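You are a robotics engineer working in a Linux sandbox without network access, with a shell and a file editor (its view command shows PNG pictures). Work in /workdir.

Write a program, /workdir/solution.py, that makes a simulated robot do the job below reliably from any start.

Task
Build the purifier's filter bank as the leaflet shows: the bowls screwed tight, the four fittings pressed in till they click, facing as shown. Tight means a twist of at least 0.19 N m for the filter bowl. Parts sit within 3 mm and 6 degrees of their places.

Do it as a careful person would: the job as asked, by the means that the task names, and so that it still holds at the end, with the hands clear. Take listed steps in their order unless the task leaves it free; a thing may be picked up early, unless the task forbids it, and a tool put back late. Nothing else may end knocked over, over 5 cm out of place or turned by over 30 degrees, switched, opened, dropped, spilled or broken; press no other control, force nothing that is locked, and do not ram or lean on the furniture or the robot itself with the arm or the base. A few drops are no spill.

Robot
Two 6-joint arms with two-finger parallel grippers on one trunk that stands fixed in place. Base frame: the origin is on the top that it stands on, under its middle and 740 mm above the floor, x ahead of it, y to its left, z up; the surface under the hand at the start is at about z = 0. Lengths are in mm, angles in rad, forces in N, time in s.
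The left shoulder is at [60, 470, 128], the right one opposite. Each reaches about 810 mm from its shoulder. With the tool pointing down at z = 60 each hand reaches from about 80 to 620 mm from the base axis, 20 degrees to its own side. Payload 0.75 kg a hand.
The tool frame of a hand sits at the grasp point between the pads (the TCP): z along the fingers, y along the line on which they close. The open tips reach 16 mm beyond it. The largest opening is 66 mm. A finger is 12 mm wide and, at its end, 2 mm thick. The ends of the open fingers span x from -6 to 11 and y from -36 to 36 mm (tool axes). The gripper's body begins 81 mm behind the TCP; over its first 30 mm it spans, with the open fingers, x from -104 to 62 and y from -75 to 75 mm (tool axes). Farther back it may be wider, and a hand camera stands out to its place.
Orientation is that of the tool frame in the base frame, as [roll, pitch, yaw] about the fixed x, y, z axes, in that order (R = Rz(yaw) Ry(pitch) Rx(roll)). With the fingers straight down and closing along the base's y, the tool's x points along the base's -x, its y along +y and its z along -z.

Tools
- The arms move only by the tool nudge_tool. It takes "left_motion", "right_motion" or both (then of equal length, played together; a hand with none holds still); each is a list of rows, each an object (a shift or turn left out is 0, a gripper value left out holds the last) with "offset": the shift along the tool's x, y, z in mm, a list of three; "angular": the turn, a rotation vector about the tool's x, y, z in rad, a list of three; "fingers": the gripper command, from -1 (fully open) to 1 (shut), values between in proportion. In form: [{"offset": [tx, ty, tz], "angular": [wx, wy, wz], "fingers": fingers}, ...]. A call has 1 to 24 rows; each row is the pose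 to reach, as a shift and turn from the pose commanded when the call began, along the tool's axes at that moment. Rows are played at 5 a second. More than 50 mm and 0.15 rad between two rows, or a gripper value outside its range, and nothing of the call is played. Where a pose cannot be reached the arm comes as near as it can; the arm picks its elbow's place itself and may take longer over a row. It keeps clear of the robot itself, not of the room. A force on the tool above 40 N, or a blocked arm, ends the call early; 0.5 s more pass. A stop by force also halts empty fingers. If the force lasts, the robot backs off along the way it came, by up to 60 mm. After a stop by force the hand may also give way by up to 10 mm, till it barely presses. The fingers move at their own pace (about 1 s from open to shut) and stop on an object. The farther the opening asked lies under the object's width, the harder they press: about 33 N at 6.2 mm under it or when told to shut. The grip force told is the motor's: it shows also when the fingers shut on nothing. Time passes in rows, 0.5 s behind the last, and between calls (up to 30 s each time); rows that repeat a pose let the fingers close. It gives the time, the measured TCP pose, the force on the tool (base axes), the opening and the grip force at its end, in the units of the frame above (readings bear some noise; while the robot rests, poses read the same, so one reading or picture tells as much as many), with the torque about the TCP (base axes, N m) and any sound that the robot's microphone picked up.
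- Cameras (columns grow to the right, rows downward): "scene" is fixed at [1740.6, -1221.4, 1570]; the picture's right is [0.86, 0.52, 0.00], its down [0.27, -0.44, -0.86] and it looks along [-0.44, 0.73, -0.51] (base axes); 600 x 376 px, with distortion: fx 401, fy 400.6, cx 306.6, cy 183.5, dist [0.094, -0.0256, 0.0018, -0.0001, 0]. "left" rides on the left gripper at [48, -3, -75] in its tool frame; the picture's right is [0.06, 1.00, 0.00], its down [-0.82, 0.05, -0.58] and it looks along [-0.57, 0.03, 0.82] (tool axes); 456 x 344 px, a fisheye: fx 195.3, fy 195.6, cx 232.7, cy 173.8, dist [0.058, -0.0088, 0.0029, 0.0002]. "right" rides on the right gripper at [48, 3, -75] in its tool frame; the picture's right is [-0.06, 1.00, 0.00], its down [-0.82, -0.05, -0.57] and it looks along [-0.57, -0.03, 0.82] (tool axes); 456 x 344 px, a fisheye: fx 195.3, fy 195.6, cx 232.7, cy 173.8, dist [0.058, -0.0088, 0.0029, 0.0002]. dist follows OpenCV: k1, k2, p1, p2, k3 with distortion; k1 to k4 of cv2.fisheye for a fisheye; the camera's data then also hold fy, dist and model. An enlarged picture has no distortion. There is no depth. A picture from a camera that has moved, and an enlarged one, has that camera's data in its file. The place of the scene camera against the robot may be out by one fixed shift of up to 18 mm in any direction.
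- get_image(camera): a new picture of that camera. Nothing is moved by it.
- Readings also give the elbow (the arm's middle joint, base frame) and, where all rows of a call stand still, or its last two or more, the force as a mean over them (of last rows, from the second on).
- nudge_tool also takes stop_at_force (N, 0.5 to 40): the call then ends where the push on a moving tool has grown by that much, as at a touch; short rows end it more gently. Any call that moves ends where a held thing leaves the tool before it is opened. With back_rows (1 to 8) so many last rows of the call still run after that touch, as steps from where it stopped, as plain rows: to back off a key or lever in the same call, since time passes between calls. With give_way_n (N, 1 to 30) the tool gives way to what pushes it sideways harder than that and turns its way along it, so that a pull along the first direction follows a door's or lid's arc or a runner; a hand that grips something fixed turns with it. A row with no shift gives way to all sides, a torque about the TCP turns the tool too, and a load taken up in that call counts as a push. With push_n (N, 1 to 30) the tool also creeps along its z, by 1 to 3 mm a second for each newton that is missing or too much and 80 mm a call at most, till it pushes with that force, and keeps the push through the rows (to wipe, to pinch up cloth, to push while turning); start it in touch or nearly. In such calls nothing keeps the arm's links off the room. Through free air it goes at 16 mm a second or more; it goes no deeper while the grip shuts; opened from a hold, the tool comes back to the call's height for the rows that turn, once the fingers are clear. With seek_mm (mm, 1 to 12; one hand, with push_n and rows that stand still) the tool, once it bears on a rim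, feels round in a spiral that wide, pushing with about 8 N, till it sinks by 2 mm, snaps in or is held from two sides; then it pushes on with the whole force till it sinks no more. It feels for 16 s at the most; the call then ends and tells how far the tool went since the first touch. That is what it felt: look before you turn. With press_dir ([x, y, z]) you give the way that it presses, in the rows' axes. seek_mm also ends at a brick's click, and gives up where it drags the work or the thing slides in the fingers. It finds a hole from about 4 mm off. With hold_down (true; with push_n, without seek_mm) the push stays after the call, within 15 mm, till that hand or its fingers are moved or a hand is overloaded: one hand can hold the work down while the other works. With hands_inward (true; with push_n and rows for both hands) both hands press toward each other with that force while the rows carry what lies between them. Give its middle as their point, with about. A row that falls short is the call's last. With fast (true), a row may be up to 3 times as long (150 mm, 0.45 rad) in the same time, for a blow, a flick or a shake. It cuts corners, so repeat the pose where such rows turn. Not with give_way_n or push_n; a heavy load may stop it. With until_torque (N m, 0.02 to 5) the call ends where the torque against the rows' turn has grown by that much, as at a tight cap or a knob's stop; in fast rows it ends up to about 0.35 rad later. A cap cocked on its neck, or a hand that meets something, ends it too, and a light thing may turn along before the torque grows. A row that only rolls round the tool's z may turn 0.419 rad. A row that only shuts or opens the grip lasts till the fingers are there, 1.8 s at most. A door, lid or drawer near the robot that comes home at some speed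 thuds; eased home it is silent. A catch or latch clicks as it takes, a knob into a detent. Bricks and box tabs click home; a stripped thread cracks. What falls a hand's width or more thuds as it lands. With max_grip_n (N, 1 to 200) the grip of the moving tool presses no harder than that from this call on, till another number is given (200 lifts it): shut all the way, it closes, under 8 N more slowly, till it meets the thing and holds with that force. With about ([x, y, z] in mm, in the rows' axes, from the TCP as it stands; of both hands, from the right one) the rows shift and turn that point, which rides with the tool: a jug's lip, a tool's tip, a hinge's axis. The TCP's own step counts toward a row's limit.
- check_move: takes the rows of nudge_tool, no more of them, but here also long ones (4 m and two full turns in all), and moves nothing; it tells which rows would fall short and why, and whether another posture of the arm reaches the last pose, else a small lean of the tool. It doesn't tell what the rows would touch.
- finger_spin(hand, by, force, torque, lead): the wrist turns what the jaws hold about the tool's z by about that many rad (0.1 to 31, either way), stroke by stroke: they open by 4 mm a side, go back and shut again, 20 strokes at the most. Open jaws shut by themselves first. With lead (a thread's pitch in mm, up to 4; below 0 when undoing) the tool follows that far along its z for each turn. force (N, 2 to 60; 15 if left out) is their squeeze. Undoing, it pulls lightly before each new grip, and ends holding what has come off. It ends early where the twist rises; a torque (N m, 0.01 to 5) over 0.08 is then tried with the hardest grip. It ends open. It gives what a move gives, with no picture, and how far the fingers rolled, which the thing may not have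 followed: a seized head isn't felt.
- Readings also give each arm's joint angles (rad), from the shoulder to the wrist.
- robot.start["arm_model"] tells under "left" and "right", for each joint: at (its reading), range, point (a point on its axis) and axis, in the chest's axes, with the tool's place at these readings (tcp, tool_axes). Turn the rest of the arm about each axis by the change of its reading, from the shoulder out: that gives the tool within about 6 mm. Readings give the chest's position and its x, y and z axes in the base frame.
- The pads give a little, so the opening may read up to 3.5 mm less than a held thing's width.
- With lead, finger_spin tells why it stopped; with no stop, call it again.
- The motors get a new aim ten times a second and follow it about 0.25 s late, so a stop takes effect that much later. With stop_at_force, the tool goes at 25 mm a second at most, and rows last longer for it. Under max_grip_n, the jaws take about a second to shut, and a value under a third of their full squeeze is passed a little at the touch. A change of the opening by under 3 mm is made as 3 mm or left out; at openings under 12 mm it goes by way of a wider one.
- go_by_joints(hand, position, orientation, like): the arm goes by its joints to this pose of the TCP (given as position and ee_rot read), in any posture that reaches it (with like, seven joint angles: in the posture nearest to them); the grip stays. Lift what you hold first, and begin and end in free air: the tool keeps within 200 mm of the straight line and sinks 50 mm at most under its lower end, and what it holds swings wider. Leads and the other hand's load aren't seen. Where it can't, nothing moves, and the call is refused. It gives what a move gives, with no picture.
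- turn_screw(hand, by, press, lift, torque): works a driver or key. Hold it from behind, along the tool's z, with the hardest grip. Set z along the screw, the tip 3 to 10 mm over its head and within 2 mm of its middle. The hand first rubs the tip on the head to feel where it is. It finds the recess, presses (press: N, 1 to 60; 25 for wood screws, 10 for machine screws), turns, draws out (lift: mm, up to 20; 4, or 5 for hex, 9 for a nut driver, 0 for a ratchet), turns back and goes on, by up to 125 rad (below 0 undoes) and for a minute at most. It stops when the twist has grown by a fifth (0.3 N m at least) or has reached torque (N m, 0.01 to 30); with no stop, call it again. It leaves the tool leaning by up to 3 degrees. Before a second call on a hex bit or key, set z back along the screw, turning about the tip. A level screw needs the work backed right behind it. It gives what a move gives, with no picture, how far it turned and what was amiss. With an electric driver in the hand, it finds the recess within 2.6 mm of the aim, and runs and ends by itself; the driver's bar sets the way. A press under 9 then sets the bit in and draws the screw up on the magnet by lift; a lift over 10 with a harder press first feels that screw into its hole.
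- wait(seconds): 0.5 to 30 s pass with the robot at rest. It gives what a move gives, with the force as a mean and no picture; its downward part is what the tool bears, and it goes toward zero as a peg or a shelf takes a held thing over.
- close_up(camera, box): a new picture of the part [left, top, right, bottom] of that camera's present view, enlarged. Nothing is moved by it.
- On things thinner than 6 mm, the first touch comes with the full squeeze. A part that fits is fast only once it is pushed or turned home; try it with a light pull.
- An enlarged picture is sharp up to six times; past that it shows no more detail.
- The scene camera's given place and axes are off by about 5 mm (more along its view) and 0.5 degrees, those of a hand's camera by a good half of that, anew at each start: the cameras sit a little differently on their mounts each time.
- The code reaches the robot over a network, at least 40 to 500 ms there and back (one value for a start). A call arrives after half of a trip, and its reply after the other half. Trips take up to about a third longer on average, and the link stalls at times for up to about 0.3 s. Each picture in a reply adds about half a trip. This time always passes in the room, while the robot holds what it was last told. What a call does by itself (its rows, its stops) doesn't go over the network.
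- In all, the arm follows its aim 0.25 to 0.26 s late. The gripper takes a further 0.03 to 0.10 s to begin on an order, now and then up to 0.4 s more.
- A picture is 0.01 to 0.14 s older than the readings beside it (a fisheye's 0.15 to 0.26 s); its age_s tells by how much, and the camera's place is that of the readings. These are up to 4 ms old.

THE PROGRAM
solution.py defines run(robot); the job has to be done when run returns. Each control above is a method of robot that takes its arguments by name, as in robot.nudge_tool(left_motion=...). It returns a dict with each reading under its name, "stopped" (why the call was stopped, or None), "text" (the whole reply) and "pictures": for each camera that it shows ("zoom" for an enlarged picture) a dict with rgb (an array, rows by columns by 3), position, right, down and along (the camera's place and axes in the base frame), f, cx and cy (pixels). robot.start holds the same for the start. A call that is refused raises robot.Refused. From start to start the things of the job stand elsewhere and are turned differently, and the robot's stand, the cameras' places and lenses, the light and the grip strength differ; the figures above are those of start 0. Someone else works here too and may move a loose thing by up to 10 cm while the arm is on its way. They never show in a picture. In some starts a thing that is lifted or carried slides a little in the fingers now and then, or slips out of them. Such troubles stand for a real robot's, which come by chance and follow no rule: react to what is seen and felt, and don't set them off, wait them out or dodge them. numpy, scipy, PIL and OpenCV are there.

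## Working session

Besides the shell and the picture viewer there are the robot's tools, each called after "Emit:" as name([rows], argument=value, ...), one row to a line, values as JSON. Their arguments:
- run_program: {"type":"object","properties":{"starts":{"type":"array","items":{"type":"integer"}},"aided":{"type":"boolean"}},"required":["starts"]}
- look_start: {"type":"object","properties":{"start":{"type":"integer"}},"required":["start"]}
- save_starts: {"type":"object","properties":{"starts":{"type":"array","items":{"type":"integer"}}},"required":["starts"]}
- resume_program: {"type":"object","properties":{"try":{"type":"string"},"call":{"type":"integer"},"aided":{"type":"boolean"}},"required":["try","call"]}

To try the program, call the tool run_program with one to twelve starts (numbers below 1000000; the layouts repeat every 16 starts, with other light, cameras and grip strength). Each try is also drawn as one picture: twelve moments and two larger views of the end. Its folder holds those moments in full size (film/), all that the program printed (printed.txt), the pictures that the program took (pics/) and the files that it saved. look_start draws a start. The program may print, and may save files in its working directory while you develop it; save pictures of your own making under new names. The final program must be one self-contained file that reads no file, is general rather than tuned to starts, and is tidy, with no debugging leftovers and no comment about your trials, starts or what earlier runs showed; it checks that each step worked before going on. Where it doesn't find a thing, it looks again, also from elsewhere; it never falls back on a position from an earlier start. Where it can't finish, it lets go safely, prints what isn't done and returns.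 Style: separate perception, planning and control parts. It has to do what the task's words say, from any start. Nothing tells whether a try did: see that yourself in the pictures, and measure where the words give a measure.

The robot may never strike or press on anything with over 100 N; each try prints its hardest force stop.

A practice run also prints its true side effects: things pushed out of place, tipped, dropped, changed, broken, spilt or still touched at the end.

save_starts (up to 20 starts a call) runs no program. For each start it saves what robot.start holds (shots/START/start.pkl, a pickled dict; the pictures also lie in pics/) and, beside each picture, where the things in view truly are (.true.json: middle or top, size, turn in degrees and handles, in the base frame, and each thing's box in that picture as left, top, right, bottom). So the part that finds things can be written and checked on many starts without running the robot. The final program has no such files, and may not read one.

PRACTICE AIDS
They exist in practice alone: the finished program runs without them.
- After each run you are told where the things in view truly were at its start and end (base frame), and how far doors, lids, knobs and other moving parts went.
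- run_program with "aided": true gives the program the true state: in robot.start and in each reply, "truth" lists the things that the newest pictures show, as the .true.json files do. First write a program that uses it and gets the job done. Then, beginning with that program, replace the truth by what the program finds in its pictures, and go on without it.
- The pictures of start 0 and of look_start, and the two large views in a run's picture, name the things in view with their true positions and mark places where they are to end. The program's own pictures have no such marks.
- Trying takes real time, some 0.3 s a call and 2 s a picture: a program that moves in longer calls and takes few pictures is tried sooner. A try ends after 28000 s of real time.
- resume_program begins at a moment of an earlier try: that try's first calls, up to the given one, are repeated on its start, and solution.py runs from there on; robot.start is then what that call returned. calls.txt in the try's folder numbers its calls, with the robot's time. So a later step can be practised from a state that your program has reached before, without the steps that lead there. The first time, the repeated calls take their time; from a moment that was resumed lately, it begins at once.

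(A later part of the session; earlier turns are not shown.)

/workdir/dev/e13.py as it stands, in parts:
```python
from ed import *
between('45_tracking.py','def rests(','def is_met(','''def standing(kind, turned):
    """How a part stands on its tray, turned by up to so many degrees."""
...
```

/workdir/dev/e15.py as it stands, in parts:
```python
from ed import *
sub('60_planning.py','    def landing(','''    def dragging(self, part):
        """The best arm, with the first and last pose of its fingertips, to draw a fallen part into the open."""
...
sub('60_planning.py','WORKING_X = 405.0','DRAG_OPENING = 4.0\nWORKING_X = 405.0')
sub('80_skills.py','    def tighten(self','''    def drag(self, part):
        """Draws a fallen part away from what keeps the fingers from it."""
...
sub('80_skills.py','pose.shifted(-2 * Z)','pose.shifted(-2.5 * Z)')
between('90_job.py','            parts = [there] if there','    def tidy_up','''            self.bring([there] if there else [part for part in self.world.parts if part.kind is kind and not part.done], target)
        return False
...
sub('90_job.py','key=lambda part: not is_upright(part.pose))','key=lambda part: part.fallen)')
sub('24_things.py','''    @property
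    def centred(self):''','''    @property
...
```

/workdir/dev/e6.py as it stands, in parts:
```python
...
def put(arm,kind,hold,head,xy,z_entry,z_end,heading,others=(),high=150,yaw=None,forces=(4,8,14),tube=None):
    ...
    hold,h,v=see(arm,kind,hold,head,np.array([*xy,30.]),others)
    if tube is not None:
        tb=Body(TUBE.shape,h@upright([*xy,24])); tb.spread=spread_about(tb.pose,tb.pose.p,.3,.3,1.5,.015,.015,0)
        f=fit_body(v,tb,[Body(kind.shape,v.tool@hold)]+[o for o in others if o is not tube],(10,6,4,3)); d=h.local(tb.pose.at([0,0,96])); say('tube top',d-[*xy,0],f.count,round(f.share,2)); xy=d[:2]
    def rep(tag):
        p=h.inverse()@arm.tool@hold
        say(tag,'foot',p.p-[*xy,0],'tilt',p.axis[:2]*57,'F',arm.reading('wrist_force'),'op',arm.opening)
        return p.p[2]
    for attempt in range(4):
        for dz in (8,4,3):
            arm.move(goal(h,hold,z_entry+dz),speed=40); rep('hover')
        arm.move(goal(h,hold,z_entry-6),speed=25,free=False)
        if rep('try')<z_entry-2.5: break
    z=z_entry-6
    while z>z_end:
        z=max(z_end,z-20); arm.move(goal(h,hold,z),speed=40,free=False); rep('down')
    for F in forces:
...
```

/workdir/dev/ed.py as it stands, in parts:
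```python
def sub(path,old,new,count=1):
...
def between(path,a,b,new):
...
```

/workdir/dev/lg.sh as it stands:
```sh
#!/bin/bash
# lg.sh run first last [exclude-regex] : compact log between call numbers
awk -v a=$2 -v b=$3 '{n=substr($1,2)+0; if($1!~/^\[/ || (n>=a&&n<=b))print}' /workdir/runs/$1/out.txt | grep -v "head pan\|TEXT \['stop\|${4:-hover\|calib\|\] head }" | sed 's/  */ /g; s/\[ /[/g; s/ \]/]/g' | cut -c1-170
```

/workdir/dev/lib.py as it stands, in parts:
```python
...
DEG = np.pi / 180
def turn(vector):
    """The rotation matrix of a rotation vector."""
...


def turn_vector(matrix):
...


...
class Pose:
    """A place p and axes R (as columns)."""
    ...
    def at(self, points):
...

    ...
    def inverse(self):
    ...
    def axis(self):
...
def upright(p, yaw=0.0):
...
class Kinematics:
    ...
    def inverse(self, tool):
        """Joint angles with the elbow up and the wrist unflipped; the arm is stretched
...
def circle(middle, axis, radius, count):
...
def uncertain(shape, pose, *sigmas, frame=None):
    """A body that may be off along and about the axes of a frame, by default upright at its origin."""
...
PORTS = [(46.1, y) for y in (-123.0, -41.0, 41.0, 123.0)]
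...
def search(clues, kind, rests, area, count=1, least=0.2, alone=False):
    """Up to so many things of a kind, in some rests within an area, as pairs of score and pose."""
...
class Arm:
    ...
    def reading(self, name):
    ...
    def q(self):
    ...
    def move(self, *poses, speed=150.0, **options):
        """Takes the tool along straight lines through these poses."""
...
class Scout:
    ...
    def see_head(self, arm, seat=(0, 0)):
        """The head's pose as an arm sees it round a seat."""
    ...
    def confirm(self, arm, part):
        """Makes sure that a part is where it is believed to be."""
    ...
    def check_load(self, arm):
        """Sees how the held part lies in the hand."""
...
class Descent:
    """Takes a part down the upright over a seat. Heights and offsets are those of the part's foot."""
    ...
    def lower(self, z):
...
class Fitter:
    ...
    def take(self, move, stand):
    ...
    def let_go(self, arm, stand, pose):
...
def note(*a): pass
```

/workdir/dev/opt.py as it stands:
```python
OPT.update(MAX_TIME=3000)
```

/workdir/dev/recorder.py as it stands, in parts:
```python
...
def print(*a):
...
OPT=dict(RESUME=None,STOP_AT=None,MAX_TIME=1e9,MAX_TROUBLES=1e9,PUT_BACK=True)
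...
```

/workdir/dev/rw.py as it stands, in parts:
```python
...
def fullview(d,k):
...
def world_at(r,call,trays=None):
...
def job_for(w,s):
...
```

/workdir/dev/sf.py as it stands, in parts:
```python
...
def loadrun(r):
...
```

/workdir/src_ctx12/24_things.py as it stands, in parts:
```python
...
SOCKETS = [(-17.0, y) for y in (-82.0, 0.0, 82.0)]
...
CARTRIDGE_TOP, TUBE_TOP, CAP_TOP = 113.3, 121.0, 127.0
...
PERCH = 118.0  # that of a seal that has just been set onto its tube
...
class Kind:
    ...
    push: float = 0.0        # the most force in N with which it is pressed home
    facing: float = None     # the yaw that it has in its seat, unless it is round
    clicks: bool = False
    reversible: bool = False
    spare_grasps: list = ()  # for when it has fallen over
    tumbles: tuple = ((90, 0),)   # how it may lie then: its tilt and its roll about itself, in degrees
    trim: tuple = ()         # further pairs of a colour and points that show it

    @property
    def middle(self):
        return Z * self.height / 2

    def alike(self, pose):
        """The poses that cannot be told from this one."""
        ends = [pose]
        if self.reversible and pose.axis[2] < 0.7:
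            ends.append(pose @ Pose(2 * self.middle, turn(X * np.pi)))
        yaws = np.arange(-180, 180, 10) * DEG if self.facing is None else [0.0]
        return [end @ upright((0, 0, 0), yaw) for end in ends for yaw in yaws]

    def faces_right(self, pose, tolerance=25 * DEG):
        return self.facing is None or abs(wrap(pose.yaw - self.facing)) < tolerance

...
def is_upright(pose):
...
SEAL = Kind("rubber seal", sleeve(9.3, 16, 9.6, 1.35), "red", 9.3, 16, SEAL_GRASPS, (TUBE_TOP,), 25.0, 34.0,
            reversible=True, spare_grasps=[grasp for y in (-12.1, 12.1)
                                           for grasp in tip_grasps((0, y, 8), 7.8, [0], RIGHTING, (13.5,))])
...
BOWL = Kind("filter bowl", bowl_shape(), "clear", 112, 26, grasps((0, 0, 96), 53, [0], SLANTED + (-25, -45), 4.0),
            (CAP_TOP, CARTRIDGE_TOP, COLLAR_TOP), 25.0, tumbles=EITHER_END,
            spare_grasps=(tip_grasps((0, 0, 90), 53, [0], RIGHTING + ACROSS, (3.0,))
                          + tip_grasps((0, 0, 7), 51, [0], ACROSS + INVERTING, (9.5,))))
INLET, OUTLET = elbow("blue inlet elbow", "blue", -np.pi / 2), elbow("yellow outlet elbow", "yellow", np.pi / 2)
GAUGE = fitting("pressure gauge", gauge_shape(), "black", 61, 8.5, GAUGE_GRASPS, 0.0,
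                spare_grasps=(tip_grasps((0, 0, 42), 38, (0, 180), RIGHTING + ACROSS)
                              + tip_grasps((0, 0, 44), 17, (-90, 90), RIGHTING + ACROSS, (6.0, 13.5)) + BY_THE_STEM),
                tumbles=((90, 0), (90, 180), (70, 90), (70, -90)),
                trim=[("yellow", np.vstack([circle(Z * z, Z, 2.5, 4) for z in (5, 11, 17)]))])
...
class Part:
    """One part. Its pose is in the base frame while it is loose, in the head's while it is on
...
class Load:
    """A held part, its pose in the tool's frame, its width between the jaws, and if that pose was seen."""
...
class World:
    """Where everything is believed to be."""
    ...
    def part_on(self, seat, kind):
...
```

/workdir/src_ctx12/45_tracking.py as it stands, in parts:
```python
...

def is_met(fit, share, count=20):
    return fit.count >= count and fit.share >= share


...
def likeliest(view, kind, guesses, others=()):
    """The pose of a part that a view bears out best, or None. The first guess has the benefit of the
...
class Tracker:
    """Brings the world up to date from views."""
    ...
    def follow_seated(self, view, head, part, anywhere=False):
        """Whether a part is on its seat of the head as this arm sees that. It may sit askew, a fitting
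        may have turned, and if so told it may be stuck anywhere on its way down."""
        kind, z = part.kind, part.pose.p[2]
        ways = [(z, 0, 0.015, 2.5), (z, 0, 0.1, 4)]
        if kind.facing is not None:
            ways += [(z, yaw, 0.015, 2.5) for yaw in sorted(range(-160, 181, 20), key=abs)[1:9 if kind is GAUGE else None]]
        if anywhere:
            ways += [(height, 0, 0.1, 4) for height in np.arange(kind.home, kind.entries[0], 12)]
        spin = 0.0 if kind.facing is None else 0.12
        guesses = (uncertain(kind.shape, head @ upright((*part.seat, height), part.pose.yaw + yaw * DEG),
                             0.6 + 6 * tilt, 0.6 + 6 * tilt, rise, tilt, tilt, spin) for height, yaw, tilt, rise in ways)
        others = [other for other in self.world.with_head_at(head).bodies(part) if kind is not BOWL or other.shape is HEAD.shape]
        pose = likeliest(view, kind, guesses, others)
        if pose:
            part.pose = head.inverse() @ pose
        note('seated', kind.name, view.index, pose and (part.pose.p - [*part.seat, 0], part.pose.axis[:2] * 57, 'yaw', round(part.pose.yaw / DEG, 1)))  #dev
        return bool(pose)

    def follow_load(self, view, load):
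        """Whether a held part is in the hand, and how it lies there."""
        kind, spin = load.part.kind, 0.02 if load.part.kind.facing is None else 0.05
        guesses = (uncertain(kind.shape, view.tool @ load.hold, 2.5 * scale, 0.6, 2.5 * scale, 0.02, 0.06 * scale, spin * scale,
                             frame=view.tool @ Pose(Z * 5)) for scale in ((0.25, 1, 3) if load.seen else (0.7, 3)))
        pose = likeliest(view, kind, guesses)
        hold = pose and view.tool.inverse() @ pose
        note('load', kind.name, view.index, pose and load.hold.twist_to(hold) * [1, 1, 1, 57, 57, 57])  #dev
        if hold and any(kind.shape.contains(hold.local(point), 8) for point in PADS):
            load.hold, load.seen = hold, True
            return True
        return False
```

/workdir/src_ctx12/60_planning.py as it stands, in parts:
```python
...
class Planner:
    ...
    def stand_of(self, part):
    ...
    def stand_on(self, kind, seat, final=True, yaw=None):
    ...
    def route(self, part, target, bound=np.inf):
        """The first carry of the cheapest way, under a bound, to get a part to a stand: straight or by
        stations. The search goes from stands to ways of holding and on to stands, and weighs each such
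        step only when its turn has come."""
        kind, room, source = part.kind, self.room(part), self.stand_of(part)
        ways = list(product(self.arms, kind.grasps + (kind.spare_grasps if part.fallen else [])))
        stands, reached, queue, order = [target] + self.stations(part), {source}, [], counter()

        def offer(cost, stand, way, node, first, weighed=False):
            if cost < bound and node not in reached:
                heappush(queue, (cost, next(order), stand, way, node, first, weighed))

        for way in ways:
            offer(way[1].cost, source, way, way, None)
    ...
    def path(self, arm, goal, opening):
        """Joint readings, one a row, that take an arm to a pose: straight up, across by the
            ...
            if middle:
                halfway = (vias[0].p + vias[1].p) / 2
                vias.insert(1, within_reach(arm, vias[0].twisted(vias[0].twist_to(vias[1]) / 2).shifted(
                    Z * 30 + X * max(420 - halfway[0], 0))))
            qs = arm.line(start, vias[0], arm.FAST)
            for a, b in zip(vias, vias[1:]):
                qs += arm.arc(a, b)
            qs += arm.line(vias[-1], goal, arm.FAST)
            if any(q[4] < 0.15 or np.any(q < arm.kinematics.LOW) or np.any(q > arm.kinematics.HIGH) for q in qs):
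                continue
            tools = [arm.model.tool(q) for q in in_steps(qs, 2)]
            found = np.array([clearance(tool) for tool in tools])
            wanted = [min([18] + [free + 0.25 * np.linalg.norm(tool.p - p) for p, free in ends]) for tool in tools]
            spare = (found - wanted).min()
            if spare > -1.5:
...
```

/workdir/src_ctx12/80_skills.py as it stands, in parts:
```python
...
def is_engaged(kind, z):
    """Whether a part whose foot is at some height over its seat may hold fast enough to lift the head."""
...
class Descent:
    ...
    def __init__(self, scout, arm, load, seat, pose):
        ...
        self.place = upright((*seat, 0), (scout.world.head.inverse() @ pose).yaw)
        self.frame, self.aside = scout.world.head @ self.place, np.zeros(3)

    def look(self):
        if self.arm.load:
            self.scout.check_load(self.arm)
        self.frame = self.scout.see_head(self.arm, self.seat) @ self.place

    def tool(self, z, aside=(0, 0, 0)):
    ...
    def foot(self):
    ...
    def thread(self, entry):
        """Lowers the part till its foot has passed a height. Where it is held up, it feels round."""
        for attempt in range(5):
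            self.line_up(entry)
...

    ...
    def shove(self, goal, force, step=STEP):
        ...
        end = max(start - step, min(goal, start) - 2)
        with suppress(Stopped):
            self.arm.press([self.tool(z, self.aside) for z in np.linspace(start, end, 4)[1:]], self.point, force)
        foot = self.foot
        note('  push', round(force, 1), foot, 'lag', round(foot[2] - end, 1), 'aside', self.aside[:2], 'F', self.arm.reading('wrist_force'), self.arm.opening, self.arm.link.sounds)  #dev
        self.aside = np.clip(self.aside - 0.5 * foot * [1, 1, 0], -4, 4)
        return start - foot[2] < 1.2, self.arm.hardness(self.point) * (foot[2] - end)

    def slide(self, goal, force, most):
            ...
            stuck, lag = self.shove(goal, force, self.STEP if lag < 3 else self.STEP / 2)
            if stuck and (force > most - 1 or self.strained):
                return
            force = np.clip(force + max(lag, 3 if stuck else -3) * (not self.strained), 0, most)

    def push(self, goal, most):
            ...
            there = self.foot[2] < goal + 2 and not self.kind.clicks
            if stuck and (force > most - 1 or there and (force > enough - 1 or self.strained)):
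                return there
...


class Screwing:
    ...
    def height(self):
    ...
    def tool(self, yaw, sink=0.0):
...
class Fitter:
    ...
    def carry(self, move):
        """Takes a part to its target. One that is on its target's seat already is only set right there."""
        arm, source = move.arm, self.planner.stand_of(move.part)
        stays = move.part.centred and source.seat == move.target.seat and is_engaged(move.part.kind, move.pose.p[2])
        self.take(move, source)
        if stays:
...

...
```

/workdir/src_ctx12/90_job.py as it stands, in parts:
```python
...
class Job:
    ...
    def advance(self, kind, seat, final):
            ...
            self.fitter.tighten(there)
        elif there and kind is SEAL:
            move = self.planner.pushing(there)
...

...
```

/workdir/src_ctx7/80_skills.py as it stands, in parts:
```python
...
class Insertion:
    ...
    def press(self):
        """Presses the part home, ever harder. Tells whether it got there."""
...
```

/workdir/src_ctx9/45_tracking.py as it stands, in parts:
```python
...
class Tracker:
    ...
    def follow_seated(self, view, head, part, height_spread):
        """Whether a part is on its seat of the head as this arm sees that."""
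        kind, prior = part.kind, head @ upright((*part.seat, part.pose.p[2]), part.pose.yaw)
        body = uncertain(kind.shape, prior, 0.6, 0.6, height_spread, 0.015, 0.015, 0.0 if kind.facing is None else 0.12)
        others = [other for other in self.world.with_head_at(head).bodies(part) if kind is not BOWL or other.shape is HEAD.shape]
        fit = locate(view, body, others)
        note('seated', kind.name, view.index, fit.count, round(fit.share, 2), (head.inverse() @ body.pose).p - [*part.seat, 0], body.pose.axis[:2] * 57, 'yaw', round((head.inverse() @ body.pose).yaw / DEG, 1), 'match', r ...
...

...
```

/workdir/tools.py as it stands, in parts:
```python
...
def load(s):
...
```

```bash
cd /workdir && bash dev/lg.sh 029_start81 770 795 "hover\|calib" | cut -c1-130; echo; bash dev/lg.sh 029_start81 850 862 "hover\|calib" | cut -c1-130 | head; echo; bash dev/lg.sh 029_start83 965 1000 "hover\|calib" | grep -v "fit filter" | cut -c1-130 | head -24;  bash dev/lg.sh 029_start83 1034 1062 "hover\|calib" | grep -v "fit filter" | cut -c1-130 | head -14; for k in 81 82 83 85 86 87 89 91 94 95; do echo -n "$k: "; grep "TRY" runs/029_start$k/out.txt | grep -v " 0 1.2 " | awk '{print $4,$5}' | sort | uniq -c | tr '\n' ';'; echo; done
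```

```text
[770 1010s] TRY filter bowl 0 1.2 [1. 0.6 -6.9] F [2.6, 4.2, 1.2]
[772 1011s] fit filter bowl 216 0 122 0.62 [-0. 0. 0.2 0.1 -0.1 -0.] match 0.41
[772 1011s] fit filter bowl 216 1 124 0.61 [-0.1 -0.1 0.3 -0. -0.1 -0.] match 0.41
[772 1011s] load filter bowl 216 [-0.1 0. -0.2 0.1 -0.2 0.]
[773 1011s] head 217 65 0.92 [0.2 0.1 -0.3 -0. -0. -0.]
[776 1015s] TRY filter bowl 0 1.2 [-0.9 0. -7.9] F [4.1, 6.0, 1.3]
[778 1017s] fit filter bowl 218 0 122 0.57 [0.1 -0.1 0.1 0.3 -0. 0.1] match 0.38
[778 1017s] fit filter bowl 218 1 118 0.67 [3.1 4.4 -0.5 2.6 -1.8 0.] match 0.4
[778 1017s] load filter bowl 218 [-4.1 -0.4 3.4 0.2 -3.2 -0.1]
[779 1017s] head 219 54 0.91 [0.4 -0.6 -0.2 0. 0. -0.]
[783 1022s] TRY filter bowl 0 1.2 [2.3 -0.2 -1.7] F [0.0, 0.5, 6.6]
[784 1025s] TRY filter bowl 0 2.2 [1.2 -0.2 -1.5] F [4.3, 6.8, 2.0]
[785 1028s] TRY filter bowl 0 3.2 [2. -0.1 -1.5] F [3.5, 7.4, 2.7]
[786 1030s] TRY filter bowl 0 None [1.9 0. -1.6] F [4.7, 7.7, 2.1]
[789 1032s] fit filter bowl 220 0 117 0.59 [-0. -0.1 0.2 -0. -0.1 -0.] match 0.39
[789 1032s] fit filter bowl 220 1 118 0.6 [0.7 1. -0. 0. -0.3 -0.1] match 0.41
[789 1032s] load filter bowl 220 [-0. -0. -0.3 0.1 -0. -0.]
[790 1032s] head 221 52 0.83 [0.1 -0.1 -0.2 -0. -0. -0.1]
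[795 1039s] TRY filter bowl 1 1.2 [3.6 0.7 -1.8] F [0.7, 2.1, 5.8]

[851 1112s] fit filter bowl 234 0 114 0.58 [0.6 3.3 -0.4 1.8 -0.1 0.5] match 0.41
[851 1112s] fit filter bowl 234 1 119 0.64 [0.1 0.1 0. 0.3 -0.5 -0.1] match 0.41
[851 1112s] load filter bowl 234 [-0.1 -0. 0. 0.3 -0.5 -0.1]
[852 1112s] head 235 52 0.83 [0.5 -0.3 -0.2 -0. 0. 0.]
[857 1118s] TRY filter bowl 0 1.2 [-0.2 0.9 -7.1] F [-0.6, 0.0, 6.5]
[858 1119s] low 30.0 [-0.1 0.9 32.8] F [-3.4, -6.3, 4.7]
[862 1123s] head 236 65 0.89 [0.2 0.4 -0.2 -0. -0. -0.]

[966 1269s] load filter bowl 260 [0. -0. 0.2 -0. -0.1 -0.]
[967 1269s] head 261 68 0.87 [-0.3 0.2 0.1 -0. -0. -0.1]
[972 1275s] TRY filter bowl 0 1.2 [1. -0.6 -6.4] F [5.4, 5.3, 1.5]
[974 1276s] load filter bowl 262 [-0.2 0.1 0.2 0. -0.5 0.]
[975 1276s] head 263 64 0.88 [0.1 0.2 0. -0. -0. 0.]
[980 1282s] TRY filter bowl 0 1.2 [0.4 -1.4 -4.5] F [2.3, 1.6, 1.4]
[982 1284s] load filter bowl 264 [-2.7 -1.4 -0.1 0.8 -0.9 -0.]
[983 1284s] head 265 52 0.81 [-0. -0. -0.1 0. -0. 0.1]
[988 1290s] TRY filter bowl 0 1.2 [4.1 -0.2 0.1] F [0.9, -0.5, 15.9]
[989 1293s] TRY filter bowl 0 2.2 [2. -0.4 0.2] F [2.8, 2.4, 1.4]
[990 1296s] TRY filter bowl 0 3.2 [1.9 -0.2 0.2] F [5.0, 3.9, 3.5]
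[991 1298s] TRY filter bowl 0 None [2.8 0.6 0.2] F [5.0, 5.3, 3.5]
[994 1300s] load filter bowl 266 [1.5 1.1 -0.2 -0.6 0.5 0.]
[995 1300s] head 267 49 0.78 [0.1 -0. 0.3 -0. -0. -0.]
[999 1306s] TRY filter bowl 1 1.2 [3.6 0.3 -0.8] F [1.7, 1.7, 11.1]
[1000 1308s] TRY filter bowl 1 2.2 [1.3 -0.2 -0.6] F [4.3, 4.6, 1.6]
[1034 1360s] PRINT While fitting the filter bowl: the filter bowl does not go onto its seat.
[1037 1364s] load filter bowl 274 [3.7 0.1 -0.5 -0.2 1.4 0.]
[1038 1364s] head 275 63 0.87 [-0.3 0.2 -0. -0. -0. -0.1]
[1040 1366s] load filter bowl 276 [0.2 0.1 -0.2 -0.2 -0.1 0.]
[1041 1366s] head 277 66 0.89 [-0.1 -0.2 -0.1 -0. -0. -0.1]
[1044 1370s] TRY filter bowl 0 1.2 [0.1 -0.2 -6.7] F [2.8, 2.9, 1.0]
[1046 1371s] load filter bowl 278 [-0.2 0.1 -0. 0.1 -0.1 0.]
[1047 1371s] head 279 65 0.89 [0.3 -0.1 0.1 -0. -0. 0.1]
[1051 1376s] TRY filter bowl 0 1.2 [-0.2 -0.8 -7.2] F [4.3, 5.1, 0.8]
[1053 1378s] load filter bowl 280 [-1.9 1.2 -0.5 -0.5 -0. 0.2]
[1054 1378s] head 281 54 0.85 [-0.2 0.2 -0.3 0. 0. 0.]
[1057 1382s] TRY filter bowl 0 1.2 [0.5 0.2 -5.2] F [0.3, -0.9, 9.8]
[1058 1383s] low 30.0 [1. 0.1 34.8] F [-2.1, -1.6, 15.3]
[1062 1387s] head 282 75 0.91 [0.3 0.5 0.1 -0. -0. -0.]
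81:       1 blue inlet;      1 end cap;     20 filter bowl;      4 sediment cartridge;
82:       1 blue inlet;      1 filter bowl;
83:       1 core tube;     27 filter bowl;      1 pressure gauge;      2 sediment cartridge;      1 yellow outlet;
85:       1 blue inlet;      1 core tube;     10 end cap;      1 filter bowl;      1 pressure gauge;
86:       1 core tube;      1 filter bowl;      1 pressure gauge;      1 yellow outlet;
87:       3 blue inlet;      1 core tube;     24 filter bowl;      1 red stopper;
89:       1 end cap;      2 filter bowl;
91:       1 filter bowl;      1 red stopper;
94:       1 blue inlet;      3 core tube;      1 end cap;      5 filter bowl;      1 red stopper;
95:       1 end cap;      4 red stopper;      1 sediment cartridge;
```

```bash
cd /workdir/dev && cat > t63.py <<'EOF'
import re,glob,sys
for f in sorted(glob.glob(f'/workdir/runs/{sys.argv[1]}_start*/out.txt')):
    L=open(f).read().split('\n'); out=''; step=None; tries=0
    for l in L:
        if '=== STEP' in l: step=l.split('STEP ')[1]
        if not step or 'bowl' not in step: continue
        if ' MOVE ' in l: out+='\n   L'+l.split('hd/lean')[1].split(']')[0].split(',')[1].strip()+':'
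        if '] load filter' in l:
            n=re.findall(r'-?\d+\.\d*',l.split('bowl')[1]); out+=' (%.0f)'%(sum(float(x)**2 for x in n[:2])**.5) if n else ' (-)'
        if '  TRY ' in l:
            z=float(re.search(r'\[(.*?)\]',l.split('TRY')[1])[1].split()[2]); out+='+' if z<-2.8 else 'x'
        if 'PRINT' in l: out+=' T'
    print(f.split('/')[-2][-2:],out.replace('\n  ',' |').replace('xxxx','X'))
EOF
python3 t63.py 029; python3 t63.py 027
```

```text
80 
81  | L45: (2) (0) (0)+ (0)+ (0)x+ | L35: (1) (0) (0)+ (0)+ (4)X (0)X (0)X (0)X (1)X T (2) (0)+ (0)+ (0)+ | L-22: (1) (1) (0)+ (0)+ (1)+
82  | L45: (1) (0) (0)+ (0)+ (0)x+ | L35: (1) (0) (0)+ (0)+ (0)+ | L25: (1) (0) (0)+ (0)+ (0)+
83  | L35: (1) (0) (0)+ (0)+ (5)X (2)X (4)+ | L25: (0) (0) (0)+ (0)+ (0)+ | L15: (1) (0) (0)+ (0)+ (3)X (2)X (3)X (2)X (3)X T (4) (0)+ (0)+ (2)+
85  | L45: (0) (0) (0)+ (0)+ (1)+ | L25: (0) (0) (0)+ (0)+ (0)+ | L15: (0) (0) (0)+ (0)+ (1)x+
86  | L45: (0) (0) (0)+ (0)+ (0)x+ | L35: (1) (0) (0)+ (0)+ (0)+ | L25: (0) (0) (0)+ (0)+ (0)+
87  | L45: (1) (0) (0)+ (0)+ (0)X (2)x+ | L35: (1) (0) (0)+ (0)+ (4)+ | L22: (2) (1) (0)+ (0)X (0)+ (3)X (1)X (0)X (1)xxx+
89  | L45: (1) (0) (0)+ (0)+ (0)+ | L35: (1) (0) (0)x+ (0)+ (0)+ | L20: (1) (0) (0)+ (1)+ (1)x+
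91  | L45: (1) (0) (0)+ (0)+ (0)+ | L35: (1) (0) (0)x+ (0)+ (0)+ | L20: (1) (1) (0)+ (0)+ (0)+
93  | L-45: (1) (5) | L-45: (6) T T T T T T T T T T T T T T T T
94  | L35: (1) (0) (0)+ (0)+ (0)+ | L25: (1) (0) (0)+ (0)+ (0)+ | L-35: (1) (0) (0)+ (0)+ (0)x+ | L14: (3) (1) (0)+ (0)X (2)+ (0)+
95  | L45: (0) (0) (0)+ (0)+ (0)+ | L35: (1) (0) (0)+ (0)+ (0)+ | L22: (0) (0) (0)+ (0)+ (0)+
32 
45 
46 
53  | L45: (0) (0) (0)+ (0)+ (0)+ | L25: (1) (0) (0)+ (0)+ (0)+ | L15: (0) (0) (0)+ (0)+ (0)+
54  | L45: (1) (0) (1)+ (0)+ (0)+ | L35: (0) (0) (0)+ (0)+ (0)+ | L25: (0) (0) (4)+ (2)+ (4)+
55  | L45: (1) (0) (0)+ (0)x+ (1)+ | L35: (0) (0) (0)+ (0)+ (0)+ | L40: (5) (1) (0)+ (0)+ (1)x+
57  | L45: (1) (1) (0)+ (0)+ (0)+ | L35: (0) (0) (3)+ (2)X (2)+ (0)+ | L40: (1) (0) (1)+ (7)X (3)+ (0)+
58  | L45: (0) (1) (0)+ (0)+ (0)x+ | L35: (1) (0) (0)+ (0)+ (0)+ | L40: (2) (3) (2)+ (0)xxx+ (1)+
59  | L45: (1) (0) (0)+ (0)+ (0)+ | L35: (0) (0) (0)+ (0)X (1)+ (0)+ | L40: (3) (2) (1)+ (0)+ (3)X (3)+
63  | L45: T | L45: (1) T | L45: (0) (0) (0)+ (0)+ (0)+ | L45: (0) (0) (0)+ (0)+ (0)X (0)x+ | L10: (1) (0) | L45: (0) (0) (0)+ (0)+ (0)+
65  | L45: (1) (0) (0)+ (0)+ (0)+ | L35: T | L35: (1) (0) (0)+ (0)+ (1)+ | L40: (0) (0) (3)+ (1)+ (1)X (0)X (3)x+
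67  | L35: (0) (0) (0)+ (0)+ (0)x+ | L25: (0) (0) (0)+ (0)+ (0)+ | L15: T | L15: (1) (0) (0)+ (0)+ (0)+
```

```bash
cd /workdir && export OMP_NUM_THREADS=1 && cat > /tmp/e.py <<'EOF'
import sys; sys.path.insert(0,'/workdir/dev')
from ed import *
sub('60_planning.py','''            if any(q[4] < 0.15 or np.any(q < arm.kinematics.LOW) or np.any(q > arm.kinematics.HIGH) for q in qs):
                continue
''','''            if any(q[4] < 0.15 for q in qs):
                continue
            qs = list(np.clip(qs, arm.kinematics.LOW + 0.02, arm.kinematics.HIGH - 0.02))
''')
between('45_tracking.py','''        """Whether a held part is in the hand, and how it lies there."""''','''        pose = likeliest(view, kind, guesses)
        hold''','''        """Whether a held part is in the hand, and how it lies there. It may have slid or turned in the fingers."""
        kind, spin = load.part.kind, 0.02 if load.part.kind.facing is None else 0.05
        ways = [(scale, 0) for scale in ((0.25, 1, 3) if load.seen else (0.7, 3))]
        ways += [(0.7, yaw) for yaw in (-8, 8, -16, 16) if kind.facing is not None]
        guesses = (uncertain(kind.shape, view.tool @ load.hold @ upright((0, 0, 0), yaw * DEG), 2.5 * scale, 0.6, 2.5 * scale,
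                             0.02, 0.06 * scale, spin * scale, frame=view.tool @ Pose(Z * 5)) for scale, yaw in ways)
''')
between('45_tracking.py','''        """Whether a part is on its seat of the head as this arm sees that.''','''        others = [other for other in self.world.with_head_at''','''        """Whether a part is on its seat of the head as this arm sees that."""
        kind, spin = part.kind, 0.0 if part.kind.facing is None else 0.12
        guesses = (uncertain(kind.shape, head @ pose, 0.6 + 6 * tilt, 0.6 + 6 * tilt, rise, tilt, tilt, spin)
                   for pose, tilt, rise in seatings(part, anywhere))
''')
sub('45_tracking.py','''def is_met(fit,''','''def seatings(part, anywhere):
    """The ways in which a part may be on its seat, each with the doubt about its tilt and height. It may sit
    askew, a fitting may have turned, and a seal may hang on its tube's end. If so told it may be stuck
    anywhere on its way down."""
    kind, level = part.kind, upright((*part.seat, part.pose.p[2]), part.pose.yaw)
    ways = [(part.pose, 0.05, 2.5)] * part.hangs + [(level, 0.015, 2.5), (level, 0.1, 4)]
    if kind.facing is not None:
        yaws = sorted(range(-160, 181, 20), key=abs)[1:9 if kind is GAUGE else None]
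        ways += [(level @ upright((0, 0, 0), yaw * DEG), 0.015, 2.5) for yaw in yaws]
    if anywhere:
        ways += [(upright((*part.seat, z), level.yaw), 0.1, 4) for z in np.arange(kind.home, kind.entries[0], 12)]
    if kind is SEAL and (anywhere or level.p[2] > PERCH - 8):
        ways += [(Pose((*part.seat, TUBE_TOP) + 5.5 * np.cross(tilt, Z), turn(tilt)) @ Pose(-kind.middle), 0.2, 3)
                 for angle in (0.5, 0.9) for tilt in circle(np.zeros(3), Z, angle, 8)]
    return ways


def is_met(fit,''')
sub('24_things.py','''    @property
    def centred(self):''','''    @property
    def hangs(self):
        """Whether it is a seal that has caught askew on the end of its tube."""
        return self.kind is SEAL and bool(self.seat) and self.pose.p[2] > PERCH - 8 and not is_upright(self.pose)

    @property
    def centred(self):''')
sub('90_job.py','elif there and kind is SEAL:','elif there and kind is SEAL and not there.hangs:')
sub('80_skills.py','''        arm, source = move.arm, self.planner.stand_of(move.part)
        stays = move.part.centred and source.seat == move.target.seat and is_engaged(move.part.kind, move.pose.p[2])
''','''        arm, part, source = move.arm, move.part, self.planner.stand_of(move.part)
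        stays = part.centred and not part.hangs and source.seat == move.target.seat and is_engaged(part.kind, move.pose.p[2])
''')
sub('80_skills.py','''    def look(self):
        if self.arm.load:
''','''    def look(self):
        """Sees the head and the load anew, but not a clear bowl with a cartridge showing through it."""
        if self.arm.load and (self.kind is not BOWL or self.foot[2] > CARTRIDGE_TOP):
''')
sub('80_skills.py','for attempt in range(5):','for attempt in range(4):')
sub('80_skills.py','''        with suppress(Stopped):
            self.arm.press([self.tool(z, self.aside) for z in np.linspace(start, end, 4)[1:]], self.point, force)
''','''        try:
            self.arm.press([self.tool(z, self.aside) for z in np.linspace(start, end, 4)[1:]], self.point, force)
        except Stopped:
            self.stopped = True
''')
sub('80_skills.py','''self.frame, self.aside = scout.world.head @ self.place, np.zeros(3)''','''self.frame, self.aside, self.stopped = scout.world.head @ self.place, np.zeros(3), False''')
sub('80_skills.py','''            if stuck and (force > most - 1 or self.strained):
                return
''','''            if stuck and (force > most - 1 or self.strained or self.stopped):
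                return
''')
sub('80_skills.py','''if stuck and (force > most - 1 or there and (force''','''if stuck and (force > most - 1 or self.stopped or there and (force''')
EOF
python3 /tmp/e.py && python3 build.py dev dev/opt.py && grep -h "STOPPED" -A1 runs/02[7]_start*/out.txt | grep push | cut -c1-110 | head; cd dev; cat > t64.py <<'EOF'
from rw import *
lib.note=lambda *a:None
r='029_start80'; d=loadrun(r)
for call,k in ((377,118),(396,122),(399,124),(402,126),(405,128),(408,130),(411,132)):
    w,s=world_at(r,377); j=job_for(w,s); part=j.world.part_on(SOCKETS[2],SEAL); part.pose=upright((*SOCKETS[2],117 if k<130 else 25))
    head=Pose(*[f for f in d['fits'] if f['view']==k-1][-1]['pose']); t=time.time()
    ok=j.scout.tracker.follow_seated(fullview(d,k),head,part,k>122)
    print(k,ok,part.pose.at(SEAL.middle)-[*SOCKETS[2],0],part.pose.axis,round(np.arccos(part.pose.axis[2])/DEG),part.hangs,round(time.time()-t,1))
    if ok and k<=124:
        m=j.planner.route(part,j.planner.stand_on(SEAL,SOCKETS[2])); t=m.arm and m.pose@m.grasp.tool
        print('   ',m.cost,m.arm and (m.arm.side,m.target.seat,t.p-j.world.head.at((*SOCKETS[2],0)),t.axis,t.R[:,1]))
r='029_start85'; d=loadrun(r)
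for k in (290,291,293):
    f=[f for f in d['fits'] if f['view']==k][0]; v=fullview(d,k); load=Load(Part(OUTLET),v.tool.inverse()@Pose(*f['prior']),16,k>290); h=load.hold
    lib.note=print; print(Tracker(World()).follow_load(v,load),turn_vector((h.inverse()@load.hold).R)/DEG)
EOF
python3 t64.py
```

```text
118 True [ -1.23  -1.34 121.83] [-0.36 -0.15  0.92] 23 True 0.3
    4.929786026604869 ('left', (-17.0, 82.0), array([  3.96,  -6.58, 140.99]), array([ 0.32, -0.1 , -0.94]), array([ 0.93, -0.18,  0.33]))
122 True [ -1.92  -3.14 120.06] [-0.4  -0.55  0.73] 43 True 1.1
    12.183725891234708 ('left', (-17.0, 82.0), array([ -0.52,  -7.54, 140.06]), array([ 0.55,  0.35, -0.75]), array([0.62, 0.42, 0.66]))
124 True [ -1.89  -3.29 119.96] [-0.4  -0.55  0.73] 43 True 1.9
    inf None
126 True [ -1.67  -3.23 119.78] [-0.4  -0.55  0.73] 43 True 1.6
128 True [ -1.96  -3.27 120.02] [-0.4  -0.54  0.74] 43 True 1.6Traceback (most recent call last):
  File "/workdir/dev/t64.py", line 7, in <module>
    ok=j.scout.tracker.follow_seated(fullview(d,k),head,part,k>122)
  File "/workdir/dev/lib.py", line 1458, in follow_seated
    for pose, tilt, rise in seatings(part, anywhere))
                            ~~~~~~~~^^^^^^^^^^^^^^^^
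  File "/workdir/dev/lib.py", line 1307, in seatings
    ways = [(part.pose, 0.05, 2.5)] * part.hangs + [(level, 0.015, 2.5), (level, 0.1, 4)]
           ~~~~~~~~~~~~~~~~~~~~~~~~~^~~~~~~~~~~~
TypeError: can't multiply sequence by non-int of type 'numpy.bool'
```

```bash
cd /workdir && export OMP_NUM_THREADS=1 && cat > /tmp/e.py <<'EOF'
import sys; sys.path.insert(0,'/workdir/dev')
from ed import *
sub('45_tracking.py','''    ways = [(part.pose, 0.05, 2.5)] * part.hangs + [(level, 0.015, 2.5), (level, 0.1, 4)]''','''    ways = [(part.pose, 0.05, 2.5)] if part.hangs else []
    ways += [(level, 0.015, 2.5), (level, 0.1, 4)]''')
sub('60_planning.py','kind.spare_grasps if part.fallen else []','kind.spare_grasps if part.fallen or part.hangs else []')
EOF
python3 /tmp/e.py && python3 build.py dev dev/opt.py; cd dev; python3 t64.py 2>&1 | cut -c1-150; ls ../runs/029_start80/ ../runs/029_start85 | grep state | tr '\n' ' '; cat > x_turn.py <<'EOF'
def experiment(j):
    f=j.fitter; part=j.world.part_on(PORTS[3],OUTLET); target=j.planner.stand_on(OUTLET,PORTS[3])
    move=j.planner.route(part,target); arm=move.arm; f.take(move,j.planner.stand_of(part))
    d=Descent(j.scout,arm,arm.load,PORTS[3],j.world.head@upright((0,0,0),83.5*DEG)); hold=arm.load.hold
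    for yaw in (87,90,93,96,99,102,105,100,95,90,85,80):
        d.place=upright((*PORTS[3],0),yaw*DEG); d.frame=j.scout.see_head(arm,PORTS[3])@d.place; arm.load.hold=hold
        d.lower(26); j.scout.check_load(arm); head=j.scout.see_head(arm,PORTS[3])
        note('EXP',yaw,'tool',round((head.inverse()@arm.tool@hold).yaw/DEG,1),'part',round((head.inverse()@arm.tool@arm.load.hold).yaw/DEG,1),'head',round(head.yaw/DEG,1),'T',arm.reading('ft_torque'),arm.opening)
    f.let_go(arm,target,arm.tool@arm.load.hold); j.scout.confirm(arm,part)
OPT.update(RESUME='029_start85/state_1190.pkl',EXPERIMENT=experiment)
EOF
cd ..; python3 build.py dev dev/opt.py dev/x_turn.py
```

```text
118 True [ -1.23  -1.34 121.83] [-0.36 -0.15  0.92] 23 True 0.5
    4.929786026604869 ('left', (-17.0, 82.0), array([  3.96,  -6.58, 140.99]), array([ 0.32, -0.1 , -0.94]), array([ 0.93, -0.18,  0.33]))
122 True [ -1.92  -3.14 120.06] [-0.4  -0.55  0.73] 43 True 1.2
    12.183725891234708 ('left', (-17.0, 82.0), array([ -0.52,  -7.54, 140.06]), array([ 0.55,  0.35, -0.75]), array([0.62, 0.42, 0.66]))
124 True [ -1.89  -3.29 119.96] [-0.4  -0.55  0.73] 43 True 1.7
    inf None
126 True [ -1.67  -3.23 119.78] [-0.4  -0.55  0.73] 43 True 1.8
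128 True [ -1.96  -3.27 120.02] [-0.4  -0.54  0.74] 43 True 1.8
130 True [ -1.91  -3.29 119.77] [-0.4  -0.55  0.73] 43 True 1.6
132 True [ -1.75  -3.14 119.89] [-0.4  -0.55  0.73] 43 True 1.7
  fit yellow outlet elbow 290 0 220 0.73 [-0.37  1.33 -0.18 -0.39  0.03 -0.66] match 0.34
load yellow outlet elbow 290 [ 1.04 -0.48 -0.78  0.47 -0.38  0.47]
True [-0.    0.39 -0.67]
  fit yellow outlet elbow 291 0 210 0.6 [-0.08 -0.45 -0.17 -0.25  0.02 -0.14] match 0.24
  fit yellow outlet elbow 291 1 212 0.59 [-0.08 -0.45 -0.23  0.12  0.02 -1.02] match 0.26
load yellow outlet elbow 291 [-0.19 -0.05  0.57  5.39  0.15  5.48]
True [-0.01 -0.15 -7.73]
  fit yellow outlet elbow 293 0 210 0.59 [-0.01 -0.12 -0.01 -0.17  0.11 -0.33] match 0.23
  fit yellow outlet elbow 293 1 209 0.59 [-0.01 -0.16  0.   -0.3   0.1  -0.42] match 0.23
load yellow outlet elbow 293 [-0.1   0.    0.07  5.19 -0.31  5.19]
True [ 0.06  0.33 -7.38]
state_106.pkl state_136.pkl state_166.pkl state_195.pkl state_212.pkl state_237.pkl state_258.pkl state_275.pkl state_306.pkl state_331.pkl state_350.pkl state_377.pkl state_50.pkl state_509.pkl state_78.pkl state_1000.pkl state_1044.pkl state_1133.pkl state_1156.pkl state_1190.pkl state_1207.pkl state_1227.pkl state_1244.pkl state_1261.pkl state_128.pkl state_1281.pkl state_1298.pkl state_1316.pkl state_1335.pkl state_1354.pkl state_1373.pkl state_1390.pkl state_1409.pkl state_1427.pkl state_1444.pkl state_1463.pkl state_155.pkl state_186.pkl state_215.pkl state_245.pkl state_271.pkl state_296.pkl state_312.pkl state_340.pkl state_364.pkl state_383.pkl state_411.pkl state_433.pkl state_454.pkl state_471.pkl state_50.pkl state_505.pkl state_539.pkl state_572.pkl state_626.pkl state_655.pkl state_66.pkl state_685.pkl state_726.pkl state_838.pkl state_882.pkl state_94.pkl 
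```

Emit:
resume_program(try="029_start85", call=1190)

```text
start 85: the program ran to its end; ended at 1624 s after 64 calls; force stops 0; side effects: none; picture: runs/030_start85/film.png
truly, at the start (base frame, mm): filter head middle [461.0, -27.0, 24.0], turned 101.0 degrees; core tube middle [435.0, 218.0, 52.0], turned 86.0 degrees; rubber seal middle [515.0, 212.0, 9.0], turned 86.0 degrees; sediment cartridge middle [522.0, -255.0, 44.0], turned 90.0 degrees; end cap middle [600.0, -415.0, 11.0], turned 90.0 degrees; core tube middle [441.0, 298.0, 52.0], turned 86.0 degrees; rubber seal middle [521.0, 292.0, 9.0], turned 86.0 degrees; carbon cartridge middle [522.0, -415.0, 44.0], turned 90.0 degrees; end cap middle [600.0, -335.0, 11.0], turned 90.0 degrees; core tube middle [447.0, 378.0, 52.0], turned 86.0 degrees; rubber seal middle [527.0, 372.0, 9.0], turned 86.0 degrees; mineral cartridge middle [522.0, -335.0, 44.0], turned 90.0 degrees; end cap middle [600.0, -255.0, 11.0], turned 90.0 degrees; filter bowl middle [452.0, -431.0, 60.0], turned -104.0 degrees; filter bowl middle [435.0, -335.0, 60.0], turned 90.0 degrees; filter bowl middle [435.0, -255.0, 60.0], turned 90.0 degrees
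truly, at the end (base frame, mm): filter head middle [413.0, -36.0, 24.0], turned 89.0 degrees; rubber seal middle [393.0, -118.0, 30.0], turned 12.0 degrees; sediment cartridge middle [394.0, -118.0, 74.0], turned 118.0 degrees; end cap middle [394.0, -117.0, 120.0], turned 129.0 degrees; carbon cartridge middle [395.0, -35.0, 74.0], turned 127.0 degrees; end cap middle [395.0, -35.0, 120.0], turned 128.0 degrees; rubber seal middle [395.0, 46.0, 30.0], turned 38.0 degrees; mineral cartridge middle [397.0, 47.0, 74.0], turned 28.0 degrees; end cap middle [396.0, 46.0, 120.0], turned 99.0 degrees; filter bowl middle [394.0, -117.0, 81.0], turned 110.0 degrees; filter bowl middle [395.0, -35.0, 81.0], turned -60.0 degrees; filter bowl middle [396.0, 47.0, 81.0], turned -46.0 degrees; inlet elbow middle [457.0, -167.0, 45.0], turned 89.0 degrees; outlet elbow middle [461.0, 94.0, 45.0], turned 82.0 degrees; pressure gauge middle [458.0, -78.0, 58.0], turned 107.0 degrees; flush stopper middle [592.0, 200.0, 21.0], turned 85.0 degrees
```

```bash
cd /workdir; grep "EXP\|real time\|seated" runs/030_start85/out.txt | cut -c1-140
```

```text
[4 1577s] seated yellow outlet elbow 1 (([-0.4, -0.8, 25.9]), ([-0.1,  0. ]), 'yaw', 83.3)
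[7 1579s] seated yellow outlet elbow 3 (([-0.4, -1.1, 25.9]), ([0.1, 0. ]), 'yaw', 83.1)
[15 1586s] EXP 87 tool 86.4 part 83.6 head -3.1 T [0.03, 0.11, -0.23] 14.6
[19 1588s] EXP 90 tool 89.2 part 84.2 head -2.9 T [0.08, 0.14, -0.24] 14.3
[23 1591s] EXP 93 tool 92.2 part 83.1 head -2.7 T [0.27, 0.31, -0.27] 14.3
[27 1594s] EXP 96 tool 94.5 part 83.3 head -2.4 T [0.07, 0.33, -0.48] 15.0
[31 1597s] EXP 99 tool 97.1 part 83.4 head -2.1 T [0.15, 0.22, -0.55] 15.0
[35 1600s] EXP 102 tool 100.0 part 83.5 head -1.7 T [0.03, 0.31, -0.55] 15.6
[39 1603s] EXP 105 tool 103.1 part 83.9 head -1.4 T [0.07, 0.35, -0.59] 16.0
[43 1606s] EXP 100 tool 99.7 part 83.1 head -1.1 T [-0.02, 0.0, -0.01] 15.6
[47 1609s] EXP 95 tool 95.2 part 83.1 head -1.0 T [-0.08, -0.03, 0.07] 15.0
[51 1613s] EXP 90 tool 91.0 part 82.8 head -1.0 T [-0.08, -0.14, 0.31] 14.3
[55 1616s] EXP 85 tool 86.2 part 83.4 head -1.1 T [-0.12, -0.14, 0.28] 14.6
[59 1618s] EXP 80 tool 81.1 part 83.4 head -1.6 T [-0.01, -0.23, 0.18] 14.6
[64 1623s] seated yellow outlet elbow 41 (([-0.5, -0.8, 26. ]), ([0.1, 0. ]), 'yaw', 83.2)
[64 1623s] real time 5117 cpu 18 pictures 42
```

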